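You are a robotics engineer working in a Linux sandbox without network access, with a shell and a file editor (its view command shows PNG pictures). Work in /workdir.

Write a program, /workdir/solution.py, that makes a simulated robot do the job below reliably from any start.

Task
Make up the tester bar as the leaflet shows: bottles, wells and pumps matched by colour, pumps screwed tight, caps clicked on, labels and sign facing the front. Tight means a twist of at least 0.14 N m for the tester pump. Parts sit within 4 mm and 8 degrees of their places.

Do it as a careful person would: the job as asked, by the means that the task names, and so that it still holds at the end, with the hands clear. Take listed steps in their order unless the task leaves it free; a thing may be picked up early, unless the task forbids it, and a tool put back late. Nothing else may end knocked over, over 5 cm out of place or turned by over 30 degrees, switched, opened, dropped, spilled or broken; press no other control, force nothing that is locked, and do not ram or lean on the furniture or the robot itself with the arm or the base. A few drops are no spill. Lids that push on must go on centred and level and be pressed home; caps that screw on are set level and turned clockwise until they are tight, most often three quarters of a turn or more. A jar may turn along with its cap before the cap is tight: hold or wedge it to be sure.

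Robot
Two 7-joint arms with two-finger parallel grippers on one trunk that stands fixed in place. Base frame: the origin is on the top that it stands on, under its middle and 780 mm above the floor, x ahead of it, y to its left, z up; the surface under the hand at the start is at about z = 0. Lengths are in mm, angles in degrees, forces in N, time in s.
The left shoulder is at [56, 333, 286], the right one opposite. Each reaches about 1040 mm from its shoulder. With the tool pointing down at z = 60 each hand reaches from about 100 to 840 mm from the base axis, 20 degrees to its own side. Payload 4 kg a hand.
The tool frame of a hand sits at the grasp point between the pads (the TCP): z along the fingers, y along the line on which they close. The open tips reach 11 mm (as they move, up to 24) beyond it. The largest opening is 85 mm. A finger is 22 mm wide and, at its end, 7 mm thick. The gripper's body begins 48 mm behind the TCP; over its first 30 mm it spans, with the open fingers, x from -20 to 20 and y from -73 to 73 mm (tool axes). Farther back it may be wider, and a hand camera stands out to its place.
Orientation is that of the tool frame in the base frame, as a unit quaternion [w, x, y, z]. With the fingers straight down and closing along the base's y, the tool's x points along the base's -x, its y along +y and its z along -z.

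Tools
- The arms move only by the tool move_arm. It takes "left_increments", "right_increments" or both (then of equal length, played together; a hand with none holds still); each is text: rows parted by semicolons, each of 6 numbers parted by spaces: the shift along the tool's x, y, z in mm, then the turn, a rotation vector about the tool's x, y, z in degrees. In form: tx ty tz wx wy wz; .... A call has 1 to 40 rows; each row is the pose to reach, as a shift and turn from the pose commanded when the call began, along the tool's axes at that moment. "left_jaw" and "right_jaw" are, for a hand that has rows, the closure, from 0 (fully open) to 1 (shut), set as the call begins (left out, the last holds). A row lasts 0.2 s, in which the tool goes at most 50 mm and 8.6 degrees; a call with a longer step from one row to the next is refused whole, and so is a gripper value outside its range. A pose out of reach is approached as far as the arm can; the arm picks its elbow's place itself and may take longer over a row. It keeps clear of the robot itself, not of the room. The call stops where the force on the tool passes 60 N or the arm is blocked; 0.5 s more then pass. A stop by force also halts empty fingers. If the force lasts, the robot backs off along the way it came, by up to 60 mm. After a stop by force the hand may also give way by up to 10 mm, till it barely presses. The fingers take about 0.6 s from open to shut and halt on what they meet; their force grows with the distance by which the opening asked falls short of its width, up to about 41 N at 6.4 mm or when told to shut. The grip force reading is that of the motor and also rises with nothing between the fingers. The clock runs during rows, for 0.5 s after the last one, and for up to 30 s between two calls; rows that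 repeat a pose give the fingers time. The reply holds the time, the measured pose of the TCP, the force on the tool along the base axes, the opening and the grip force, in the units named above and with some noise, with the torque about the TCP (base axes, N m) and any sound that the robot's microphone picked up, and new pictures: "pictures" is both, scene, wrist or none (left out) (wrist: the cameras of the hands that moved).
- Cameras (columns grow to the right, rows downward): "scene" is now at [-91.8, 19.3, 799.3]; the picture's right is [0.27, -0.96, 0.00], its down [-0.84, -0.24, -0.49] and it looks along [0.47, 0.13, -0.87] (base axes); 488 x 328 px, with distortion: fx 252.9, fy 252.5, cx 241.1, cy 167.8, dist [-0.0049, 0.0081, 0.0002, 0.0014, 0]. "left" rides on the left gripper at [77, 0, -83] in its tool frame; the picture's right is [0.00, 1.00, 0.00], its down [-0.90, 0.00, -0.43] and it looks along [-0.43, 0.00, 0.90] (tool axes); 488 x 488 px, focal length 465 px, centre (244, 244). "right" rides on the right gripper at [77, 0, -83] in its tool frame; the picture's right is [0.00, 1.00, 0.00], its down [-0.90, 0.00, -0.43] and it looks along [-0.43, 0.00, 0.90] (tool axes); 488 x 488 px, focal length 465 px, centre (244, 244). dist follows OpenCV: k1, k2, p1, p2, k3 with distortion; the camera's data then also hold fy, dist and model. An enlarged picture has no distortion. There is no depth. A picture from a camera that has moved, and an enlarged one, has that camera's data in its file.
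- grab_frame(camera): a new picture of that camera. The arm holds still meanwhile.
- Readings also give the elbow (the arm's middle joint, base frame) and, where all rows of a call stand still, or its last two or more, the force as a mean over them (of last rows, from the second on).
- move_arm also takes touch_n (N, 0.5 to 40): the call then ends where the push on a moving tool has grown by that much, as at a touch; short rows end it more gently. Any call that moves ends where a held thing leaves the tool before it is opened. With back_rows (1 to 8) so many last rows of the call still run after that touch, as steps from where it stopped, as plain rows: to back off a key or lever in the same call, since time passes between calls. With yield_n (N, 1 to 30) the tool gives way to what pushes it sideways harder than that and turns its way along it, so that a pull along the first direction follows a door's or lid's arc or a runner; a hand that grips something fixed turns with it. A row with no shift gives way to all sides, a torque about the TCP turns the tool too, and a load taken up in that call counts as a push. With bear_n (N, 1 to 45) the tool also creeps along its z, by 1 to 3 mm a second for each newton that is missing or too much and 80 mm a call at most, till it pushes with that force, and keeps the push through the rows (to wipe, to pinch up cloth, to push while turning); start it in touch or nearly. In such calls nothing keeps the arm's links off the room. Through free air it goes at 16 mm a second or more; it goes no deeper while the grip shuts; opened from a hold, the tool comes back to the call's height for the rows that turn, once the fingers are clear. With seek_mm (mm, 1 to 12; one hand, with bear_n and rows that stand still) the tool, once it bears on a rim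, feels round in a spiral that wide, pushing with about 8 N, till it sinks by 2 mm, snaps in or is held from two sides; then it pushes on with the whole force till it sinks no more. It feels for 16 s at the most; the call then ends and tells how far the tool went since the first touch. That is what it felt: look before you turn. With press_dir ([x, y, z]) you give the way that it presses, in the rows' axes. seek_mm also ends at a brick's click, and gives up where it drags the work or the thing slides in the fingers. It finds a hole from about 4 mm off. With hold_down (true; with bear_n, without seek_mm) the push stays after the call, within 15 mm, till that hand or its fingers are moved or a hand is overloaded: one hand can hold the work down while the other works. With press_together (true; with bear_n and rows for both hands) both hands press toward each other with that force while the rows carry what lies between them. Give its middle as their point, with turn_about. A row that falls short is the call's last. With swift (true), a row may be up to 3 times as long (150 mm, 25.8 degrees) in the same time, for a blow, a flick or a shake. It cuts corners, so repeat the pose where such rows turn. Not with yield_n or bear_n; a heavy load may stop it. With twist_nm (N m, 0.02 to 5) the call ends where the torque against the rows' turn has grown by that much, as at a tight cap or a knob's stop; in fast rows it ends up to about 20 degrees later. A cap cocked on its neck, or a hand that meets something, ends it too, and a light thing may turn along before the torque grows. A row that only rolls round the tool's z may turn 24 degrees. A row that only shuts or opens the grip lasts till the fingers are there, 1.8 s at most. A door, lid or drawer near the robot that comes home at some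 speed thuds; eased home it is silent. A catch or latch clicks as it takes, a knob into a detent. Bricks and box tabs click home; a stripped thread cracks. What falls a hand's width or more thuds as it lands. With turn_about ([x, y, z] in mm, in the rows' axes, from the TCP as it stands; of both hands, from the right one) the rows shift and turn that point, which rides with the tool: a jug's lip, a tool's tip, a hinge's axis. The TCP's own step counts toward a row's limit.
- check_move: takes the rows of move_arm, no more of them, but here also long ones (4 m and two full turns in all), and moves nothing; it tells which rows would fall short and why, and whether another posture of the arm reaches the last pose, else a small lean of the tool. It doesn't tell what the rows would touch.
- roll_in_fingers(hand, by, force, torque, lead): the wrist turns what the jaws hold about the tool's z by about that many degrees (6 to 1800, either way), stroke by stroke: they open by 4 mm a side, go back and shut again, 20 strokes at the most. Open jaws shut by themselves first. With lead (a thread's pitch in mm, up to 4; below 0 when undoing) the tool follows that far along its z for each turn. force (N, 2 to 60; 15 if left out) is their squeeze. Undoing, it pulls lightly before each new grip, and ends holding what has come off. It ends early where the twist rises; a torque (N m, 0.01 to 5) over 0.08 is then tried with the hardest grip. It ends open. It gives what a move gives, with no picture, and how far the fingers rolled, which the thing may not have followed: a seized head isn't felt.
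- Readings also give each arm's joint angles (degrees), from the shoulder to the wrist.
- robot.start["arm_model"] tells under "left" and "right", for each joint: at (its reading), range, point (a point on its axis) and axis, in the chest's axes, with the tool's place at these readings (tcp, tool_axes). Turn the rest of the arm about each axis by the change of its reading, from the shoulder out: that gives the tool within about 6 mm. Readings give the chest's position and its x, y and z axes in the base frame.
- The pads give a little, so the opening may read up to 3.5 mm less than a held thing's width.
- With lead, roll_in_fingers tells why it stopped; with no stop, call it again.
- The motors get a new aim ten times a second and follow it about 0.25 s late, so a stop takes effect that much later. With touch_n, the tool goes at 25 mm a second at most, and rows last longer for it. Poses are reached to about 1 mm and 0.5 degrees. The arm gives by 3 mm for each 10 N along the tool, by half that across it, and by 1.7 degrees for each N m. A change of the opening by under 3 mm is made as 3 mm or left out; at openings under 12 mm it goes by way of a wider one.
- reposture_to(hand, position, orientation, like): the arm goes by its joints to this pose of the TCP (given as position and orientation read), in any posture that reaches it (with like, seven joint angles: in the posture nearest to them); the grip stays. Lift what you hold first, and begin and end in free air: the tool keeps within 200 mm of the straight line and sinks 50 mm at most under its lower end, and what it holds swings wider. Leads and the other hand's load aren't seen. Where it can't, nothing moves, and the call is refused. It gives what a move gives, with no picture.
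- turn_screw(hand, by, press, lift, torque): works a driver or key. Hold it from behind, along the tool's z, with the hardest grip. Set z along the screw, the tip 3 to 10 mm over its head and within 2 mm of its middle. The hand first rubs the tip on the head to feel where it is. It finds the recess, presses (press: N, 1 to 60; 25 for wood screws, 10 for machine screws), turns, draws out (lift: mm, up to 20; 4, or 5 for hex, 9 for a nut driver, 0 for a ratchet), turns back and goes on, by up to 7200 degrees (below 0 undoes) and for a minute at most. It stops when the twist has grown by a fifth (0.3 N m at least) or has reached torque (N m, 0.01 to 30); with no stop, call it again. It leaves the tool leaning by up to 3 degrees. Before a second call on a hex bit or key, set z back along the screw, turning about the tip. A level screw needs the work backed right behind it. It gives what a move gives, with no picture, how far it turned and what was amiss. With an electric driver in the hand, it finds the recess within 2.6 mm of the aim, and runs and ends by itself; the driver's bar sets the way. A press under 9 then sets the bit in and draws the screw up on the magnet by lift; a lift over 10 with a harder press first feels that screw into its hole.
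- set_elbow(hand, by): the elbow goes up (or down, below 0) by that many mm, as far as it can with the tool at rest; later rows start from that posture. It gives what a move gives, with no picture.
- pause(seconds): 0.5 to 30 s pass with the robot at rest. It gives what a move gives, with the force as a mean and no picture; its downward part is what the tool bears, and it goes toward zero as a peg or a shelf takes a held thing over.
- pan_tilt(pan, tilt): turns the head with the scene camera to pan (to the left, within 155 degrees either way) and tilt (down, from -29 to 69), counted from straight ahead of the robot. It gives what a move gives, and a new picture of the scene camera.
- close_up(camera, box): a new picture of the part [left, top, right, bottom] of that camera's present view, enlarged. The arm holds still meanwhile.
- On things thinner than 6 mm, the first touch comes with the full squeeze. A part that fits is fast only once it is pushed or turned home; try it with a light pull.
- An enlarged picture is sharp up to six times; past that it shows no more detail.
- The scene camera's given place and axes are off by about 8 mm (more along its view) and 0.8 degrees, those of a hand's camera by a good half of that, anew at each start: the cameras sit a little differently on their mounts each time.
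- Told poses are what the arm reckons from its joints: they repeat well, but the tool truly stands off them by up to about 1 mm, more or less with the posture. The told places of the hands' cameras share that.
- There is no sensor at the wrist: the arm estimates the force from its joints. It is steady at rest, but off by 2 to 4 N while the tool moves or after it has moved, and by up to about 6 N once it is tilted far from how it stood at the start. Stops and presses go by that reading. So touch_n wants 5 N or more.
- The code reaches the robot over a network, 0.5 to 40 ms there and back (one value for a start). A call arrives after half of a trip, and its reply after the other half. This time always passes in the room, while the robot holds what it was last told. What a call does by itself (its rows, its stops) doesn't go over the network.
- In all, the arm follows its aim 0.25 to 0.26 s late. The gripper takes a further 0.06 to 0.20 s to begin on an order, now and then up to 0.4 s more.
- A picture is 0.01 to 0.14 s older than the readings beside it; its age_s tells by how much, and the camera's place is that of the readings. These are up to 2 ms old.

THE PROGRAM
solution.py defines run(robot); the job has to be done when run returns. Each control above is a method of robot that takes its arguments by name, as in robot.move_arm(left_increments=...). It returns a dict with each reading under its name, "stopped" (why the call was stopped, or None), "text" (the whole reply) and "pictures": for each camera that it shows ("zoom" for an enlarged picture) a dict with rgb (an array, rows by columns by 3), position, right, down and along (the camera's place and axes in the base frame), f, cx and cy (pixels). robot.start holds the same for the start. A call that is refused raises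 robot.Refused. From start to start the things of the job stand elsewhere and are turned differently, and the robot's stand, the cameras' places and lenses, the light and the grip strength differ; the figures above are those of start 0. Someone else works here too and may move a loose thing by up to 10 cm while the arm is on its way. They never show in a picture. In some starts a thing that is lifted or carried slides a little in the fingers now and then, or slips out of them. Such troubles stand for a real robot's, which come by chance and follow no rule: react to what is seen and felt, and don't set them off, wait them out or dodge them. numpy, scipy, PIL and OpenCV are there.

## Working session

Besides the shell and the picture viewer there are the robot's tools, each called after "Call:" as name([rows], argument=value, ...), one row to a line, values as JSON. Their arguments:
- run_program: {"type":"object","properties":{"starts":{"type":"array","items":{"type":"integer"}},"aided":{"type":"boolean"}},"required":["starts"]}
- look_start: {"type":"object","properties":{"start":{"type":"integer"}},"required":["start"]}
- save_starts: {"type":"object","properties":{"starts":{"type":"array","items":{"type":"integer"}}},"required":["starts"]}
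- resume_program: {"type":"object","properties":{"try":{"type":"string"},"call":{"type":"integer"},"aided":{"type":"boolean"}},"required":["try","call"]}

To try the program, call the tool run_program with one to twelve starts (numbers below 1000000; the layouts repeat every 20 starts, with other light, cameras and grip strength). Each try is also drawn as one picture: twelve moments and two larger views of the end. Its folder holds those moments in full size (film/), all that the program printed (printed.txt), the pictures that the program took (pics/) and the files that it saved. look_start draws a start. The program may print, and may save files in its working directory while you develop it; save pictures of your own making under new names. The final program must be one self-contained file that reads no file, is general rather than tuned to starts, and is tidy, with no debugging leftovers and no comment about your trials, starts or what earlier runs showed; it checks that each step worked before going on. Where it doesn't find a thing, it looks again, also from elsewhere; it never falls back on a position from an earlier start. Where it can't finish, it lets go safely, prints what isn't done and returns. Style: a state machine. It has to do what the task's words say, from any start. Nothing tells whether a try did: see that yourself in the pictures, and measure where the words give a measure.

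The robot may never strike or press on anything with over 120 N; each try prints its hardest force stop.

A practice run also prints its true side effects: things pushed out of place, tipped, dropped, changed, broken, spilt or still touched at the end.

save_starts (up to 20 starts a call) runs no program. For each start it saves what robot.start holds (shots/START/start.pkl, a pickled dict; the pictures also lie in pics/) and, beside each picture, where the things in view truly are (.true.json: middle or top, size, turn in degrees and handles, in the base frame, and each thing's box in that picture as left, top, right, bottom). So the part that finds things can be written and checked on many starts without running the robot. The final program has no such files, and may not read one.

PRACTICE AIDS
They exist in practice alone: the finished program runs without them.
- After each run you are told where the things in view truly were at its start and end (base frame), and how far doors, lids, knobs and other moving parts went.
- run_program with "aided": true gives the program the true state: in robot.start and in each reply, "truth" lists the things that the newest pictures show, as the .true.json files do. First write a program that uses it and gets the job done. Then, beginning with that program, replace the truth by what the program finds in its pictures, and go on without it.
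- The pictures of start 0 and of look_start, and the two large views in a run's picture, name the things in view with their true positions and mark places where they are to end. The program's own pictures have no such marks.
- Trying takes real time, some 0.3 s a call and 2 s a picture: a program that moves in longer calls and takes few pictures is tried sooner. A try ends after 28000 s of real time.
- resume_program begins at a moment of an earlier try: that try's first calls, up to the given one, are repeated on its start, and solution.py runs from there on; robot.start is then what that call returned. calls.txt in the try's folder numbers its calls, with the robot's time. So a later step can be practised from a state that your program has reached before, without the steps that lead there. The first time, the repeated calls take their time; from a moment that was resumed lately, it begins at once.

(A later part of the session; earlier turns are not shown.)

```bash
cd /workdir && sed -n 1,300p src/p7*.py
```

```text
# ---------------------------------------------------------------- the job

class State(enum.Enum):
    START = enum.auto()
    SURVEY = enum.auto()
    CHOOSE = enum.auto()
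    PICK = enum.auto()
    CARRY = enum.auto()
    SEAT = enum.auto()
    RELEASE = enum.auto()
    SCREW = enum.auto()
    PRESS = enum.auto()
    CHECK = enum.auto()
    RECOVER = enum.auto()
    REVIEW = enum.auto()
    FINISH = enum.auto()
    END = enum.auto()


@dataclass(eq=False)
class Task:
    """One part to be put in its place on the bar; `well` is None for the sign."""
    kind: Kind
    well: int = None
    part: Part = None      # once it is in its place
    done: bool = False
    troubles: int = 0


BAR_SPOTS = ((290, 230), (290, 0), (290, 450), (430, 230), (290, -230))
PART_SPOTS = ((320, -210), (320, 550), (250, 30), (220, 290), (250, -450), (200, 750), (470, -50), (80, 100), (80, -130),
              (470, -400), (470, 700))
POKES = ((0, 0), (0, 0), (1.2, 0), (-1.2, 0), (0, 1.2), (0, -1.2), (2.4, 0), (-2.4, 0))
MOST_TROUBLES = 4
TOUCH = 7.0
TIGHT_TWIST = 0.28


class Job:
    def __init__(self, robot):
        self.robot = robot
        self.arms = [Arm(robot, 'right'), Arm(robot, 'left')]
        self.arm = self.arms[1]
        self.world = World(self.arms)
        self.bars = {}
        self.tasks = [Task(kind, well) for kind in STEPS[:3] for well in range(4)] + [Task(SIGNS)]
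        self.task = self.part = self.plan = None
        self.holding = False
        self.failures, self.troubles, self.reviews, self.seatings = [], 0, 0, 0

    def run(self):
        state = State.START
        while state is not State.END:
            try:
                state = getattr(self, state.name.lower())()
            except (Trouble, self.robot.Refused) as trouble:
                print('%s: %s' % (state.name.lower(), trouble))
                self.troubles += 1
                state = State.END if state is State.FINISH else State.FINISH if self.troubles > 40 else State.RECOVER
        missing = [self.name(task) for task in self.tasks if not task.done]
        print('Not done: ' + ', '.join(missing) if missing else 'The tester bar is made up.')

    # ---- helpers

    def name(self, task):
        colours = self.world.colours
        return task.kind.name if task.well is None else '%s of the %s well' % (
            task.kind.name, colours[task.well] if colours else 'number %d' % (task.well + 1))

    def planner(self, part=None):
        return Planner(self.world, self.arm, part, self.failures)

    def below(self, task):
        """The tasks at the same well that come before a task."""
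        return [other for other in self.tasks[:self.tasks.index(task)] if other.well == task.well]

    def goal(self, task):
        bar = self.bars.get(self.arm, self.world.bar)
        if task.kind is SIGNS:
            return bar @ shift(SLOT_AHEAD)
        if task.kind is BOTTLES:
            return bar @ well_place(task.well)
        return shift(*self.below(task)[-1].part.pose[:2, 3], bar[2, 3] + task.kind.seat)

    def targets(self, task):
        goal = self.goal(task)
        return [goal @ turn(z=yaw) for yaw in ALL_ROUND] if task.kind.shape.round else [goal]

    def travel(self, goal):
        arm, carried = self.arm, self.part if self.holding else None
        balls = hand_balls(arm.opening)
        if carried:
            load = carried.shape.balls
            balls = np.vstack([balls, np.c_[apply(inverse(self.plan.hold), load[:, :3]), load[:, 3]]])
        arm.travel(goal, Obstacles(self.world.blocks(carried) + self.world.clutter + self.world.margins(carried)), balls)

    def park(self):
        arm = self.arm
        self.travel(shift(*arm.shoulder[:2] + [110, 380 * arm.sign], 380) @ downward(40 * arm.sign))

    def use(self, arm):
        """One arm works at a time, while the other waits at its own side."""
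        if arm is not self.arm:
            self.park()
            self.arm = arm

    def picture(self):
        self.arm.move(self.arm.pose, rest=0)
        return View(self.arm, self.robot.grab_frame(camera=self.arm.side)['pictures'][self.arm.side])

    def look_from(self, options):
        """A view from the best of (penalty, arm, pose)."""
        arm, pose = self.planner().best_pose(options, FULL_OPENING)
        self.use(arm)
        self.travel(pose)
        if arm.opening < 80:
            arm.set_opening(FULL_OPENING)
        return self.picture()

    def look_at(self, point, distance, slope=0.0, sides=ALL_ROUND, arms=None):
        """A view of a point from one of some sides, which may be given with penalties."""
        options = []
        for arm, side, nearer in itertools.product(arms or self.arms, sides, (0, 50)):
            pose = arm.view_pose(point, side, distance - nearer, slope)
            angles = arm.angles_for(pose)
            if angles is not None:
                penalty = sides[side] if isinstance(sides, dict) else 0.0
                options.append((penalty + nearer / 5 + abs(angles - arm.angles).sum() / 100, arm, pose))
        if not options:
            raise Trouble('no camera gets there')
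        return self.look_from(options)

    def look_twice(self, point, arms=None):
        first = self.look_at(point, 480, arms=arms)
        return first, self.look_at(point, 440, 20, arms=[self.arm])

    def calibrate(self):
        """Finds the bar with the working arm's camera, and from views of it how that camera sits on its hand."""
        arm, world = self.arm, self.world
        for spot in BAR_SPOTS if world.bar is None else [world.bar[:2, 3] + [20, 0]] * 2:
            overview = self.look_at((*spot, 0), 530, arms=[arm])
            balance_white(overview)
            bar = find_bar(overview)
            if bar is not None:
                break
        else:
            raise Trouble('the tester bar is not in sight')
        world.bar = bar if world.bar is None else world.bar
        rim = shift(*apply(bar @ well_place(3), [0, 0, WELL_DEPTH]))
        outward = heading(rim[:2, 3] - arm.shoulder[:2])
        views = [overview]
        for side, lean, distance in ((90, 0, 80), (90, 25, 110), (-90, -25, 110), (-90, 0, 80)):
            options = [(abs(extra) / 5 + farther / 5, arm, rim @ downward(outward + side + extra, lean) @ shift(z=-distance - farther))
                       for extra in (0, -25, 25, -50, 50) for farther in (0, 30, 60, 100)]
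            views.append(self.look_from(options))
        for search in (16, 5, 5, 0):
            bar = shift(*bar[:2, 3], WELL_FLOOR) @ turn(z=heading(bar[:2, 0]))
            bar = fit(WELL_PIECES, bar, (bar, (10, 10, 1, 0, 0, 3)), views, 1.5, search, calibrate=True)
        if min(merit(view, WELL, 'tinted', bar @ well_place(3)) for view in views) < PLAUSIBLE:
            raise Trouble('the views of the bar disagree')
        world.bar = self.bars[arm] = bar
        world.colours = well_colours(overview, bar)
        return overview

    def search(self, parts):
        """Looks for parts where they were last seen, and then all over the counter, until they are found."""
        near = [part.last_seen[:2] for part in parts if part.pose is None and part.last_seen is not None]
        spots = sorted(PART_SPOTS, key=lambda spot: np.linalg.norm(spot - near[0])) if near else PART_SPOTS
        for spot in near + list(spots):
            if all(part.pose is not None for part in parts):
                return
            try:
                views = self.look_twice((*spot, 20))
            except Trouble:
                continue
            self.recheck(views[0])
            self.world.identify([views])

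    def recheck(self, view):
        """Brings the loose parts in a view up to date; tells which of them it has judged."""
        judged = [part for part in self.world.known() if part.loose and self.world.in_sight(part, view)]
        for part in judged:
            if not self.world.confirm(part, view):
                part.lose(part.middle)
        return judged

    def orient(self, part):
        """Makes out a part's printed face or a cap's open end, looking at one side and, in doubt, at the other."""
        if part.kind is PUMPS:
            return
        flip = shift(z=34) @ turn(y=180) if part.kind is CAPS else turn(z=180)
        sides, evidence = [part.pose, part.pose @ flip], 0.0
        while sides and abs(evidence) < 0.75:
            fronts = [-pose[:3, 2] if part.kind is CAPS else pose[:3, 0] for pose in sides]
            fronts = [front for front in fronts if front[2] > -0.5]
            if not fronts:
                break
            level = abs(fronts[0][2]) < 0.5
            around = {heading(front) + extra: abs(extra) / 4 for front in fronts for extra in (0, -15, 15, -30, 30)}
            distance, slope = (240, 36) if part.kind is CAPS else (330, 30)
            view = self.look_at(part.middle, distance, slope * level, around if level else ALL_ROUND)
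            if not self.world.confirm(part, view):
                part.lose(part.middle)
                return
            eye = apply(inverse(part.pose), view.camera[:3, 3]) - part.shape.middle
            facing = (-eye[2] if part.kind is CAPS else eye[0]) > 0
            pose = part.pose if facing else part.pose @ flip
            if part.kind is CAPS:
                near = self.enlarged(view, pose[:3, 3], 30)
                seen = fit(part.pieces, part.pose, resting_slack(CAP, part.pose, 1, 0), [near], 1.0)
                found = hollow_evidence(near, seen if facing else seen @ flip)
            else:
                found = print_evidence(view, part, pose)
            evidence += found if facing else -found
            sides = [side for side in sides if difference(side, pose)[1] > 90]
        if evidence < 0:
            part.pose = part.pose @ flip
        part.oriented = True

    def enlarged(self, view, point, half_width):
        pixel, half = view.project(point), half_width * view.scale(point)
        box = np.clip(np.r_[pixel - half, pixel + half], 0, view.rgb.shape[0]).astype(int).tolist()
        return View(self.arm, self.robot.close_up(camera=self.arm.side, box=box)['pictures']['zoom'])

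    def must_hold(self):
        if self.arm.opening < self.plan.width - (3.0 if self.part.kind is CAPS else 3.8):
            raise Trouble('the %s is not in the fingers' % self.part)

    def grip_in(self, view):
        """Corrects the hold by what a view shows of the part in the fingers. Tells whether it had slid."""
        part, tool = self.part, view.tool
        expected, pads = tool @ inverse(self.plan.hold), tool @ shift(z=14)
        view.cover([])
        spin = 0.0 if part.shape.round else 2.0
        slack = pads, (4, 0.3, 4, 0.3, 6, spin)
        guesses = [fit(part.pieces, expected, slack, [view], 2.5)]
        if merit(view, part.shape, part.paint, guesses[0]) < 0.7:
            for tip in (0, -6, 6):
                guess = fit(part.pieces, pads @ turn(y=tip) @ inverse(pads) @ expected, slack, [view], 2.5, 10)
                guesses.append(fit(part.pieces, guess, slack, [view], 2.5, 3))
        merits = [merit(view, part.shape, part.paint, guess) - 0.04 * (index > 0) for index, guess in enumerate(guesses)]
        seen = guesses[int(np.argmax(merits))]
        if max(merits) < PLAUSIBLE - 0.1:
            raise Trouble('the %s has shifted too far in the fingers' % part)
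        ends = np.array([[0, 0, part.shape.blocks[0][0]], [0, 0, part.shape.blocks[-1][1]]])
        slid = np.linalg.norm(apply(seen, ends) - apply(expected, ends), axis=1).max() > 3.0
        self.probe('grip', expected=expected, seen=seen, view=view)
        if not slid:
            seen = fit(part.pieces, expected, (pads, (0.5, 0.2, 0.4, 0.1, 0.3, spin)), [view], 1.5)
        self.plan.hold, part.pose = inverse(seen) @ tool, seen
        return slid

    def target_in(self, view):
        """Corrects the target by what a view shows of the place, beside the part in the fingers."""
        task, goal = self.task, self.goal(self.task)
        under = [other.part for other in self.below(task)]
        self.world.hide_nearer(view, goal[:3, 3], under)
        if under:
            pieces = [(part.shape, part.paint, inverse(goal) @ part.pose) for part in under[-1:]]
        else:
            pieces = [(shape, paint, inverse(goal) @ self.bars[self.arm] @ place) for shape, paint, place in WELL_PIECES]
            pieces = pieces if task.kind is BOTTLES else [(SLOT, 'white', np.eye(4))]
        slack = (1.5, 1.5, 0, 0, 0, 0) if task.kind is not SIGNS else (0.5, 0.5, 0, 0, 0, 0)
        seen = fit(pieces, goal, (goal, slack), [view], 1.5, 0 if task.kind is SIGNS else 3)
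        self.probe('target', goal=goal, seen=seen, view=view, pieces=pieces)
        self.plan.target[:3, 3] = seen[:3, 3]

    def probe(self, tag, **values):
        pass

    def let_go(self):
        arm = self.arm
        arm.set_opening(self.plan.width + RELEASE_GAP)
        self.holding = False
        arm.move(raised(arm.pose, 15), pace=8)
        arm.move(arm.lifted_to(arm.pose, arm.pose[2, 3] + HOVER - 15), rest=1)

    def push(self, forces):
        """Presses down on a cap, each time harder, until it is heard to click."""
        for force in forces:
            if not self.arm.snapped:
                reply = self.arm.move(raised(self.arm.pose, -5 - 0.35 * force), pace=2, touch_n=force)
                self.probe('push', reply=reply, force=force)

    # ---- states

    def start(self):
        for arm in self.arms:
            arm.move(raised(arm.pose, max(380 - arm.pose[2, 3], 0)), opening=FULL_OPENING)
            angles = arm.angles_for(arm.pose)
            angles[6] = np.clip(angles[6], -150, 150)
            arm.swing_to(arm.pose_at(angles))
        return State.SURVEY

    def survey(self):
        world, overviews, pairs = self.world, [], []
        for arm, spot in zip(self.arms, PART_SPOTS):
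            self.use(arm)
```

```bash
cd /workdir && sed -n 300,570p src/p7*.py; cat dev/wrap.py; cat dev/fake.py; cat dev/p4.py; cat dev/lg.sh; cat dev/ed.py
```

```text
            self.use(arm)
            overviews.append(self.calibrate())
            pairs.append(self.look_twice((*spot, 20), [arm]))
        world.locate_leaflet(overviews + [view for pair in pairs for view in pair])
        world.identify(pairs)
        for view, _ in pairs:
            world.note_clutter(view)
        return State.CHOOSE

    def choose(self):
        """Takes up the leaflet's next step: looks over its parts afresh and picks the one that is easiest to get."""
        self.task = None
        ready = [task for task in self.tasks if not task.done and task.troubles < MOST_TROUBLES
                 and all(other.done for other in self.below(task))]
        if not ready:
            return State.REVIEW
        tasks = [task for task in ready if task.kind is ready[0].kind]
        self.task = tasks[0]
        for task in tasks:
            if task.part:
                self.task, self.part = task, task.part
                return State.SCREW if task.kind is PUMPS else State.PRESS
        pairs = [(task, part) for task in tasks for part in self.world.parts if part.kind is task.kind and part.loose
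                 and (part.kind is SIGNS or part.colour == self.world.colours[task.well] or part.kind is CAPS and task is tasks[0])]
        parts = [part for _, part in pairs]
        unseen = [part for part in parts if part.pose is not None]
        while unseen:
            group = [part.middle for part in unseen if np.linalg.norm(part.middle - unseen[0].middle) < 160]
            judged = self.recheck(self.look_at(np.mean(group, 0), 380))
            unseen = [part for part in unseen[1:] if part not in judged]
        self.search(parts)
        for part in parts:
            if part.pose is not None and not part.oriented:
                self.orient(part)
        plans = [(self.planner(part).route(self.targets(task)), task, part) for task, part in pairs if part.pose is not None]
        plans = [entry for entry in plans if entry[0]]
        if not plans:
            self.task.troubles += 2
            raise Trouble('no %s can be got for its place' % self.task.kind.name)
        self.plan, self.task, self.part = min(plans, key=lambda entry: entry[0].cost)
        return State.PICK

    def pick(self):
        part, plan = self.part, self.plan
        self.use(plan.arm)
        arm = self.arm
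        self.failures.append((arm, part.pose @ plan.hold))
        self.travel(raised(part.pose @ plan.hold, HOVER))
        arm.set_opening(plan.width + PICK_GAP)
        before = part.pose
        if not self.world.confirm(part, self.picture()) or difference(before, part.pose)[1] > 15:
            self.failures.pop()
            part.lose(part.middle)
            raise Trouble('the %s is no longer where it was' % part)
        tool = part.pose @ plan.hold
        arm.move(raised(tool, HOVER - 10))
        arm.move(raised(tool, 6), pace=5, touch_n=TOUCH)
        if arm.pose[2, 3] > tool[2, 3] + 9:
            raise Trouble('the hand met something on its way to the %s' % part)
        arm.move(tool, pace=3, rest=1)
        arm.settle(tool)
        held = inverse(arm.pose) @ part.pose
        arm.set_opening(plan.width - part.kind.squeeze)
        self.probe('closed')
        if not plan.width - 3.8 < arm.opening < plan.width + 2.5:
            raise Trouble('the fingers did not close well on the %s' % part)
        plan.hold = inverse(shift(y=-apply(held, [0, 0, part.kind.grip_height])[1]) @ held)
        self.holding, self.seatings, arm.snapped = True, 0, False
        self.failures.pop()
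        arm.move(raised(arm.pose, 20), pace=5)
        self.must_hold()
        return State.CARRY

    def carry(self):
        """Brings the part over its target and looks at both, the pump a second time from closer."""
        arm, plan, kind = self.arm, self.plan, self.part.kind
        heights = [20.0] if not plan.final else [kind.entry + 14, 34.0] if kind is PUMPS else [kind.entry + 14]
        for height in heights:
            for _ in range(3):
                over = raised(plan.target @ plan.hold, height)
                if arm.leeway(over) < -2:
                    raise Trouble('the target is out of reach with this hold')
                if difference(arm.pose, over)[0] > 90 or height == heights[0] and difference(arm.pose, over)[0] > 25:
                    self.travel(over)
                else:
                    arm.move(over, pace=6, rest=1, touch_n=TOUCH)
                self.must_hold()
                view = self.picture()
                slid = self.grip_in(view)
                if plan.final:
                    self.target_in(view)
                if not slid:
                    break
            aim = plan.target @ plan.hold
            arm.settle(raised(aim, arm.pose[2, 3] - aim[2, 3]))
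        return State.SEAT

    def seat(self):
        """Lowers the part until it touches; where it catches on a rim, tries again a little to the side."""
        arm, plan, kind = self.arm, self.plan, self.part.kind
        aim = plan.target @ plan.hold
        sideways = turn(z=heading(aim[:2, 1]) + 90)
        height = min(arm.pose[2, 3] - aim[2, 3], (9 if kind is PUMPS else kind.entry) + 4) if plan.final else 6.0
        self.seatings += 1
        for poke in POKES:
            goal = shift(*apply(sideways, [*poke, 0])) @ aim
            arm.move(raised(goal, height), pace=6, rest=1)
            arm.settle(raised(goal, height))
            reply = arm.move(raised(goal, -6), pace=3, touch_n=TOUCH)
            self.must_hold()
            gap = arm.pose[2, 3] - aim[2, 3]
            self.probe('poke', poke=poke, gap=gap, reply=reply, goal=goal)
            if gap < (kind.leftover if plan.final else 4.0):
                return State.RELEASE
            height = gap + 4
        arm.move(raised(aim, kind.entry + 14 if plan.final else 20), pace=8)
        if self.seatings >= 3:
            raise Trouble('the %s does not go into its place' % self.part)
        return State.CARRY

    def release(self):
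        arm, part, plan = self.arm, self.part, self.plan
        part.pose, part.views = shift(*(arm.pose @ inverse(plan.hold))[:2, 3] - plan.target[:2, 3]) @ plan.target, []
        if plan.final and part.kind is CAPS:
            self.push((20, 28))
        self.let_go()
        if not plan.final:
            return State.CHOOSE
        self.task.part, part.loose = part, False
        return State.CHECK

    def check(self):
        """Looks whether the part stands in its place, once the fingers are off it."""
        task, part, view = self.task, self.part, self.picture()
        self.world.hide_nearer(view, part.middle, [part] + [other.part for other in self.below(task)])
        goal = self.goal(task)
        seen = fit(part.pieces, part.pose, resting_slack(part.shape, part.pose, 2, 0), [view], 2.0, 4.0)
        quality = merit(view, part.shape, part.paint, seen)
        distance, angle = difference(goal, seen)
        self.probe('check', seen=seen, view=view, quality=quality, distance=distance, angle=angle)
        if quality < PLAUSIBLE - 0.1 or distance > 3.5 or angle > 7 and not part.shape.round:
            task.part = None
            part.lose(part.middle)
            raise Trouble('the %s is not in its place' % part)
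        part.pose = seen
        if part.kind is PUMPS:
            return State.SCREW
        if part.kind is CAPS and not self.arm.snapped:
            return State.PRESS
        task.done = True
        print('%s: done' % self.name(task))
        return State.CHOOSE

    def screw(self):
        """Turns the pump clockwise, stroke by stroke, until the twist that it holds is well over the one asked for."""
        task, part = self.task, self.part
        seated = shift(*part.pose[:2, 3], self.goal(task)[2, 3])
        arm, hold = self.planner(part).screwing(seated)
        self.use(arm)
        self.plan = Plan(0, arm, hold, 30)
        self.travel(raised(seated @ hold, HOVER))
        arm.set_opening(30 + PICK_GAP)
        view = self.picture()
        view.cover([])
        part.pose = fit(part.pieces, part.pose, resting_slack(PUMP, part.pose, 2, 0), [view], 2.0, 4.0)
        seated[:2, 3] = part.pose[:2, 3]

        def tool_at(angle, turned):
            return raised(seated @ turn(z=-angle) @ hold, -min(THREAD_PITCH * turned / 360, THREAD_TRAVEL))

        turned = 360 * (seated[2, 3] - part.pose[2, 3]) / THREAD_PITCH
        arm.move(raised(tool_at(0, turned), 6), pace=5, touch_n=TOUCH)
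        if arm.pose[2, 3] > tool_at(0, turned)[2, 3] + 9:
            raise Trouble('the hand met something on its way to the %s' % part)
        for _ in range(11):
            arm.move(tool_at(0, turned), rest=1)
            arm.settle(tool_at(0, turned))
            arm.set_opening(0)
            self.must_hold()
            start = arm.pose
            reply = arm.play([tool_at(angle, turned + angle) for angle in np.arange(6, STROKE + 1, 6)], twist_nm=TIGHT_TWIST)
            tight = False
            if reply['stopped']:
                self.probe('stroke', reply=reply, turned=turned + difference(start, arm.pose)[1], twist=arm.torque[2])
                axis = shift(*seated[:3, 3])
                reply = arm.play([axis @ turn(z=-angle) @ inverse(axis) @ arm.pose for angle in np.arange(1, 11)], twist_nm=TIGHT_TWIST)
                tight = bool(reply['stopped'])
                self.probe('text', text=reply['stopped'])
            angle = difference(start, arm.pose)[1]
            turned += angle
            part.pose = raised(seated, -min(THREAD_PITCH * turned / 360, THREAD_TRAVEL))
            arm.set_opening(30 + RELEASE_GAP)
            self.probe('stroke', reply=reply, turned=turned, twist=arm.torque[2])
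            if tight and turned > 270:
                self.let_go()
                part.pose = raised(seated, -THREAD_TRAVEL)
                task.done = True
                print('%s: done' % self.name(task))
                return State.CHOOSE
            arm.play([tool_at(back, turned) for back in np.linspace(angle, 0, 2 + int(angle / 8))[1:]])
        raise Trouble('the %s does not get tight' % part)

    def press(self):
        """Presses a cap home with the shut fingertips."""
        task, part = self.task, self.part
        top = shift(*part.pose[:2, 3], self.goal(task)[2, 3] + 34)
        options = [(0.4 * abs(lean), arm, top @ downward(side, lean) @ shift(-9 * np.sign(lean), 0, -finger_reach(0)))
                   for arm in self.arms for side in ALL_ROUND for lean in (0, 10, -10, 20, -20)]
        arm, tool = self.planner(part).best_pose(options, 0.0)
        self.use(arm)
        self.travel(raised(tool, 25))
        arm.set_opening(0)
        arm.move(raised(tool, -4), pace=3, touch_n=TOUCH)
        arm.snapped = False
        self.push((30, 40))
        arm.move(raised(tool, 40), pace=10)
        if not arm.snapped:
            raise Trouble('the cap does not click on')
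        task.done = True
        print('%s: done' % self.name(task))
        return State.CHOOSE

    def recover(self):
        """Frees the hand after a trouble: a part still in it is set down, one that has gone is sought again."""
        arm, part = self.arm, self.part
        if self.task:
            self.task.troubles += 1
        if self.holding:
            self.holding = False
            if arm.opening > self.plan.width - 3.0:
                self.holding = True
                self.put_down()
            else:
                part.lose(arm.pose[:3, 3])
        if arm.opening < 60:
            arm.set_opening(arm.opening + 12)
        arm.move(arm.lifted_to(arm.pose, arm.pose[2, 3] + HOVER), pace=12)
        return State.CHOOSE if len(self.bars) == 2 else State.SURVEY if self.troubles < 3 else State.FINISH

    def put_down(self):
        """Sets the part in the fingers down on the free mat, as it hangs."""
        arm, part, plan = self.arm, self.part, self.plan
        part.pose = arm.pose @ inverse(plan.hold)
        planner = self.planner(part)
        places = [place @ turn(z=yaw) for place in planner.resting_places() for yaw in (ALL_ROUND if part.shape.round else [0])]
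        costs = [planner.placing(arm, plan.hold, plan.width, [place], HOVER)[0] + difference(place, part.pose)[1] / 10 for place in places]
        if costs and min(costs) < math.inf:
            tool = places[int(np.argmin(costs))] @ plan.hold
            self.travel(raised(tool, 35))
            arm.move(raised(tool, -10), pace=4, touch_n=TOUCH)
        where = arm.pose[:3, 3]
        self.let_go()
        part.lose(where)

    def review(self):
        return State.FINISH

    def finish(self):
        if self.holding:
            self.put_down()
        self.park()
        return State.END


def run(robot):
    Job(robot).run()


# ======== development wrapper
import pickle, time, traceback, re
np.set_printoptions(suppress=True, precision=1, linewidth=200)
LOG = open('log.txt', 'w')
T0 = time.process_time()
DUMP = []
def log(*a):
    print(*a, file=LOG, flush=True)
class Spy:
    def __init__(s, robot):
        s._r = robot; s.start = robot.start; s.Refused = robot.Refused; s.n = 0; s.clock = 0; s.truth = []; s.pics = 0
    def __getattr__(s, name):
        f = getattr(s._r, name)
        def g(**k):
            try: r = f(**k)
            except s._r.Refused as e:
                log('   REFUSED', name, str(e)[:150]); raise
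            s.n += 1; s.clock = r.get('clock', s.clock)
            if r.get('pictures'): s.truth = r.get('truth', []); s.pics += 1; s.last_pic = list(r['pictures'].values())[0]
            st = r.get('stopped'); h = re.search(r'heard[^\n]*', r['text'])
            if (st and 'touch_n' not in k and 'twist_nm' not in k) or h: log('   #%d' % s.n, name, 'STOP' if st else '', str(st or '')[:70] if 'touch_n' not in k else '', h.group(0)[:60] if h else '')
            return r
        return g
def shot(job, tag, view, things):
    im = np.clip(view.rgb * 1.15, 0, 255).astype(np.uint8)[:, :, ::-1].copy()
    for sh, c, p in things:
        for u in Outline(view, sh, c, p).pixels - .5: cv2.circle(im, (int(u[0] * 16), int(u[1] * 16)), 8, (255, 0, 255), -1, cv2.LINE_AA, 4)
    cv2.imwrite('d%04d_%s.jpg' % (job.robot.n, tag), im)
def keep(job, tag, view, **more):
    a = view.arm
    with open('data.pkl', 'ab') as f:
        pickle.dump(dict(tag=tag, n=job.robot.n, png=cv2.imencode('.png', job.robot.last_pic['rgb'])[1], pic={k: x for k, x in job.robot.last_pic.items() if k != 'rgb'}, side=a.side,
                         pose=view.tool, opening=a.opening, mount=a.mount.copy(), white=a.white.copy(), truth=job.robot.truth, **more), f)
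NAMES = dict(bottle='tester bottle', pump='tester pump', cap='dust cap', sign='tester sign')
def true_of(job, p, pose, frame):
    mid = apply(pose, [0, 0, dict(bottle=58, pump=-19.2, cap=17, sign=21)[p.kind.name]])
    ts = [t for t in job.robot.truth or [] if t['name'] == NAMES[p.kind.name]]
    if not ts: return ''
    t = min(ts, key=lambda t: np.linalg.norm(t['centre'] - mid))
    return 'TRUE %s tilt %s' % ((t['centre'] - mid) @ frame[:3, :3], t['tilt'])
def probe(self, tag, **v):
    a, p = self.arm, self.part; pre = '  #%d %s' % (self.robot.n, tag)
    if tag == 'grip':
        pads = v['view'].tool @ shift(z=14)
        log(pre, as_step(inverse(pads) @ v['seen'] @ inverse(v['expected']) @ pads), 'm %.2f' % merit(v['view'], p.shape, p.paint, v['seen']), 'open', a.opening, true_of(self, p, v['expected'], pads))
        keep(self, tag, v['view'], kind=p.kind.name, colour=p.colour, expected=v['expected'], seen=v['seen'], goal=self.plan.target.copy(), final=self.plan.final)
    elif tag == 'target':
        log(pre, v['seen'][:2, 3] - v['goal'][:2, 3], 'm %.2f' % max(merit(v['view'], s, c, v['seen'] @ q) for s, c, q in v['pieces']))
        h = v['view'].hidden; v['view'].hidden = v['view'].fingers
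        shot(self, tag, v['view'], [(s, c, v['seen'] @ q) for s, c, q in v['pieces']] + [(p.shape, p.paint, p.pose)])
    elif tag == 'poke': log(pre, v['poke'], 'gap %.1f' % v['gap'], 'lat', a.pose[:2, 3] - v['goal'][:2, 3], 'F', a.force, 'touch' if v['reply']['stopped'] else 'NO TOUCH')
    elif tag == 'push': log(pre, 'z %.1f' % (a.pose @ inverse(self.plan.hold))[2, 3], v['force'], 'F', a.force, a.snapped)
    elif tag == 'closed': log(pre, 'open', a.opening, 'F', a.force)
    elif tag == 'check':
        log(pre, 'm %.2f d %.1f a %.1f' % (v['quality'], v['distance'], v['angle'])); shot(self, tag, v['view'], [(p.shape, p.paint, v['seen'])])
    elif tag == 'stroke': log(pre, '%.0f tw %.2f' % (v['turned'], v['twist']), 'F', np.array(v['reply'][a.side + '_contact_force']), 'STOP' if v['reply']['stopped'] else '')
    elif tag != 'text': log(pre, v)
Job.probe = probe
def traced(name):
    f = getattr(Job, name)
    def g(self):
        extra = ''
        if name == 'pick':
            P = self.plan; t = self.part.pose @ P.hold; u = P.target @ P.hold
            extra = '%s %s at %s slant %.0f w%.0f cost %.0f lean %.0f/%.0f side %.0f/%.0f %s well %s' % (P.arm.side, self.part, self.part.middle, slant(self.part.pose), P.width, P.cost, 180 - slant(t), 180 - slant(u), heading(t[:2, 0]), heading(u[:2, 0]), 'final' if P.final else 'STAGE', self.task.well)
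        if name in ('pick', 'recover', 'screw', 'press', 'survey', 'review', 'finish'): log('#%d t=%.0f cpu=%.0f %s %s' % (self.robot.n, self.robot.clock, time.process_time() - T0, name.upper(), extra))
        try: r = f(self)
        except Trouble as e:
            log('TROUBLE #%d' % self.robot.n, name, e); raise
        if name == 'survey':
            for arm in self.arms: log(' ', arm.side, 'mount', arm.mount, 'bar', self.bars[arm][:3, 3], '%.1f' % heading(self.bars[arm][:2, 0]))
            log(' ', self.world.colours, 'leaflet', None if self.world.leaflet is None else apply(self.world.leaflet, [-97, 0, 0]), 'clutter', [(inverse(b[0])[:2, 3].round().tolist(), np.round(b[1][:2]).tolist()) for b in self.world.clutter])
            log(' ', ' | '.join('%s %s' % (q, None if q.pose is None else q.middle) for q in self.world.parts))
        return r
    setattr(Job, name, g)
for s_ in State:
    if s_ is not State.END: traced(s_.name.lower())
def spy_on(name):
    f = globals()[name]
    def g(*a):
        r = f(*a); log('  ', name, '%.2f' % r)
        if name == 'hollow_evidence': cv2.imwrite('h%d_%.2f.jpg' % (time.process_time() * 10, r), a[0].rgb[:, :, ::-1].astype(np.uint8))
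        return r
    globals()[name] = g
spy_on('print_evidence'); spy_on('hollow_evidence')
def print(*a, file=None, **k):
    __builtins__['print'](*a, file=LOG, flush=True) if isinstance(__builtins__, dict) else __builtins__.print(*a, file=LOG, flush=True)
def run(robot):
    job = Job(Spy(robot))
    try: job.run()
    except Exception:
        log(traceback.format_exc()); raise
    log('END calls %d pics %d t=%.0f' % (job.robot.n, job.robot.pics, job.robot.clock), [job.name(t) for t in job.tasks if not t.done])
import sys, glob, pickle, json, time
import numpy as np
np.set_printoptions(suppress=True, precision=1, linewidth=200)
src = ''.join(open(f).read() for f in sorted(glob.glob('/workdir/src/p*.py')))
exec(compile(src, 'sol', 'exec'))
class Fake:
    class Refused(Exception): pass
    def __init__(s, n): s.start = pickle.load(open('/workdir/shots/%d/start.pkl' % n, 'rb'))
def made(n, dx=0, dy=0, upto=3):
    job = Job(Fake(n)); w = job.world
    w.bar = shift(260 + dx, 270 + dy, 24) @ turn(z=180); w.colours = list(COLOURS)
    w.leaflet = shift(420 - 97 + dx, 255 + dy, 0) @ turn(z=180)
    for k, kind in enumerate(STEPS[:upto]):
        for i in range(4):
            p = w.parts[4 * k + i]; p.pose = w.bar @ well_place(i) @ shift(z=[0, 102, 119][k]); p.loose = False
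            job.tasks[4 * k + i].part = p; job.tasks[4 * k + i].done = True
    return job
exec(open('/workdir/dev/fake.py').read())
for dx, dy in ((0,0),(0,-50),(-50,0),(-50,-50)):
    job = made(0, dx, dy); w = job.world
    sign = w.parts[-1]; sign.pose = shift(245+dx, 575+dy, 8) @ turn(z=180)
    P = job.planner(sign); goal = job.goal(job.tasks[-1])
    print(dx, dy)
    for arm in job.arms:
        out = []
        for side, along, _, _ in SIGNS.grips:
            for lean in (0, 8, -8, 15, -15, 22, -22):
                tool = goal @ hold_on(SIGNS, side, lean, along)
                g = P.solid.clearance(tool, hand_balls(13)); l = min(arm.leeway(tool), arm.leeway(raised(tool, 60)))
                if g > 0 and l > -3: out.append('(%d %d %d: g%.1f l%.0f)' % (side, along, lean, g, l))
        print('  ', arm.side, ' '.join(out))
    t = time.time(); p = P.route([goal]); print('  ', p and (p.cost, p.arm.side, p.final, as_step(p.hold)), time.time() - t)
    a = job.arms[0]; q = a.pose_at(np.array([30, 20, 0, 80, 10, 60, 40.])); print(a.angles_for(a.drawn_in(q, 400))) if dx == dy == 0 else 0
#!/bin/bash
# brief log: lg.sh RUN [from] [to]
grep -vE "stroke|closed|SCREW|: done|RECOVER|^[a-z]+: |target |check |hollow_ev|print_ev" /workdir/runs/$1/log.txt | sed -E 's/ cpu=[0-9]+//; s/ t=[0-9]+//; s/ F \[[^]]*\]//; s/ lat \[[^]]*\]//; s/ +/ /g; s/move_arm //' | cut -c1-150 | sed -n "${2:-5},${3:-999}p"
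def sub(path, old, new):
    path = '/workdir/' + path
    s = open(path).read(); assert s.count(old) == 1, (path, old[:80], s.count(old)); open(path, 'w').write(s.replace(old, new))
def between(path, start, end, new):
    path = '/workdir/' + path
    s = open(path).read(); assert s.count(start) == 1, (path, start, s.count(start))
    i = s.index(start); j = s.index(end, i + 1); open(path, 'w').write(s[:i] + new + s[j:])
```

```bash
cd /workdir && python3 dev/p4.py; ls dev runs | head -100
```

```text
0 0
   right (90 0 0: g4.5 l-0) (90 -8 8: g3.5 l2) (270 0 0: g4.5 l42) (270 -8 -8: g3.5 l37)
   left 
   (29.811622222798196, 'left', False, array([ -0. ,   0. ,  55. , 127.3, 127.3,   0. ])) 0.16855120658874512
[30.  11.8  0.  76.1 -0.  92.1 40. ]
0 -50
   right (90 0 0: g4.5 l1) (90 -8 8: g3.5 l3) (270 0 0: g4.5 l43) (270 -8 -8: g3.5 l30)
   left 
   (30.757979103215042, 'left', False, array([ -0. ,   0. ,  55. , 127.3, 127.3,   0. ])) 0.16701436042785645
-50 0
   right 
   left 
   None 0.40483951568603516
-50 -50
   right (90 -8 8: g3.5 l-2)
   left 
   None 0.4307749271392822
dev:
ba0.py
base0.py
col.py
data.py
dims.py
ed.py
ex1.py
ex2.py
ex3.py
ex4.py
ex5.py
ex6.py
ex7.py
ex8.py
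fake.py
g1.py
g2.py
g3.py
lg.sh
m1.py
m2.py
m2_left.npy
m2_right.npy
m_left.npy
m_right.npy
meas.py
mounts.pkl
p1.py
p2.py
p3.py
p4.py
rec.py
sheet.py
t_kin.py
track.py
v0.py
v1.py
v2.py
v3.py
v4.py
v5.py
v6.py
v7.py
vis.py
wrap.py

runs:
002_start1
003_start0
004_start2
005_start0
006_start0
007_start0
008_start0
009_start11
009_start13
009_start14
009_start3
009_start4
009_start5
009_start7
009_start8
010_start2
010_start8
011_start24
011_start31
011_start33
011_start34
011_start39
012_start0
013_start0
014_start1
014_start11
014_start3
014_start8
015_start0
```

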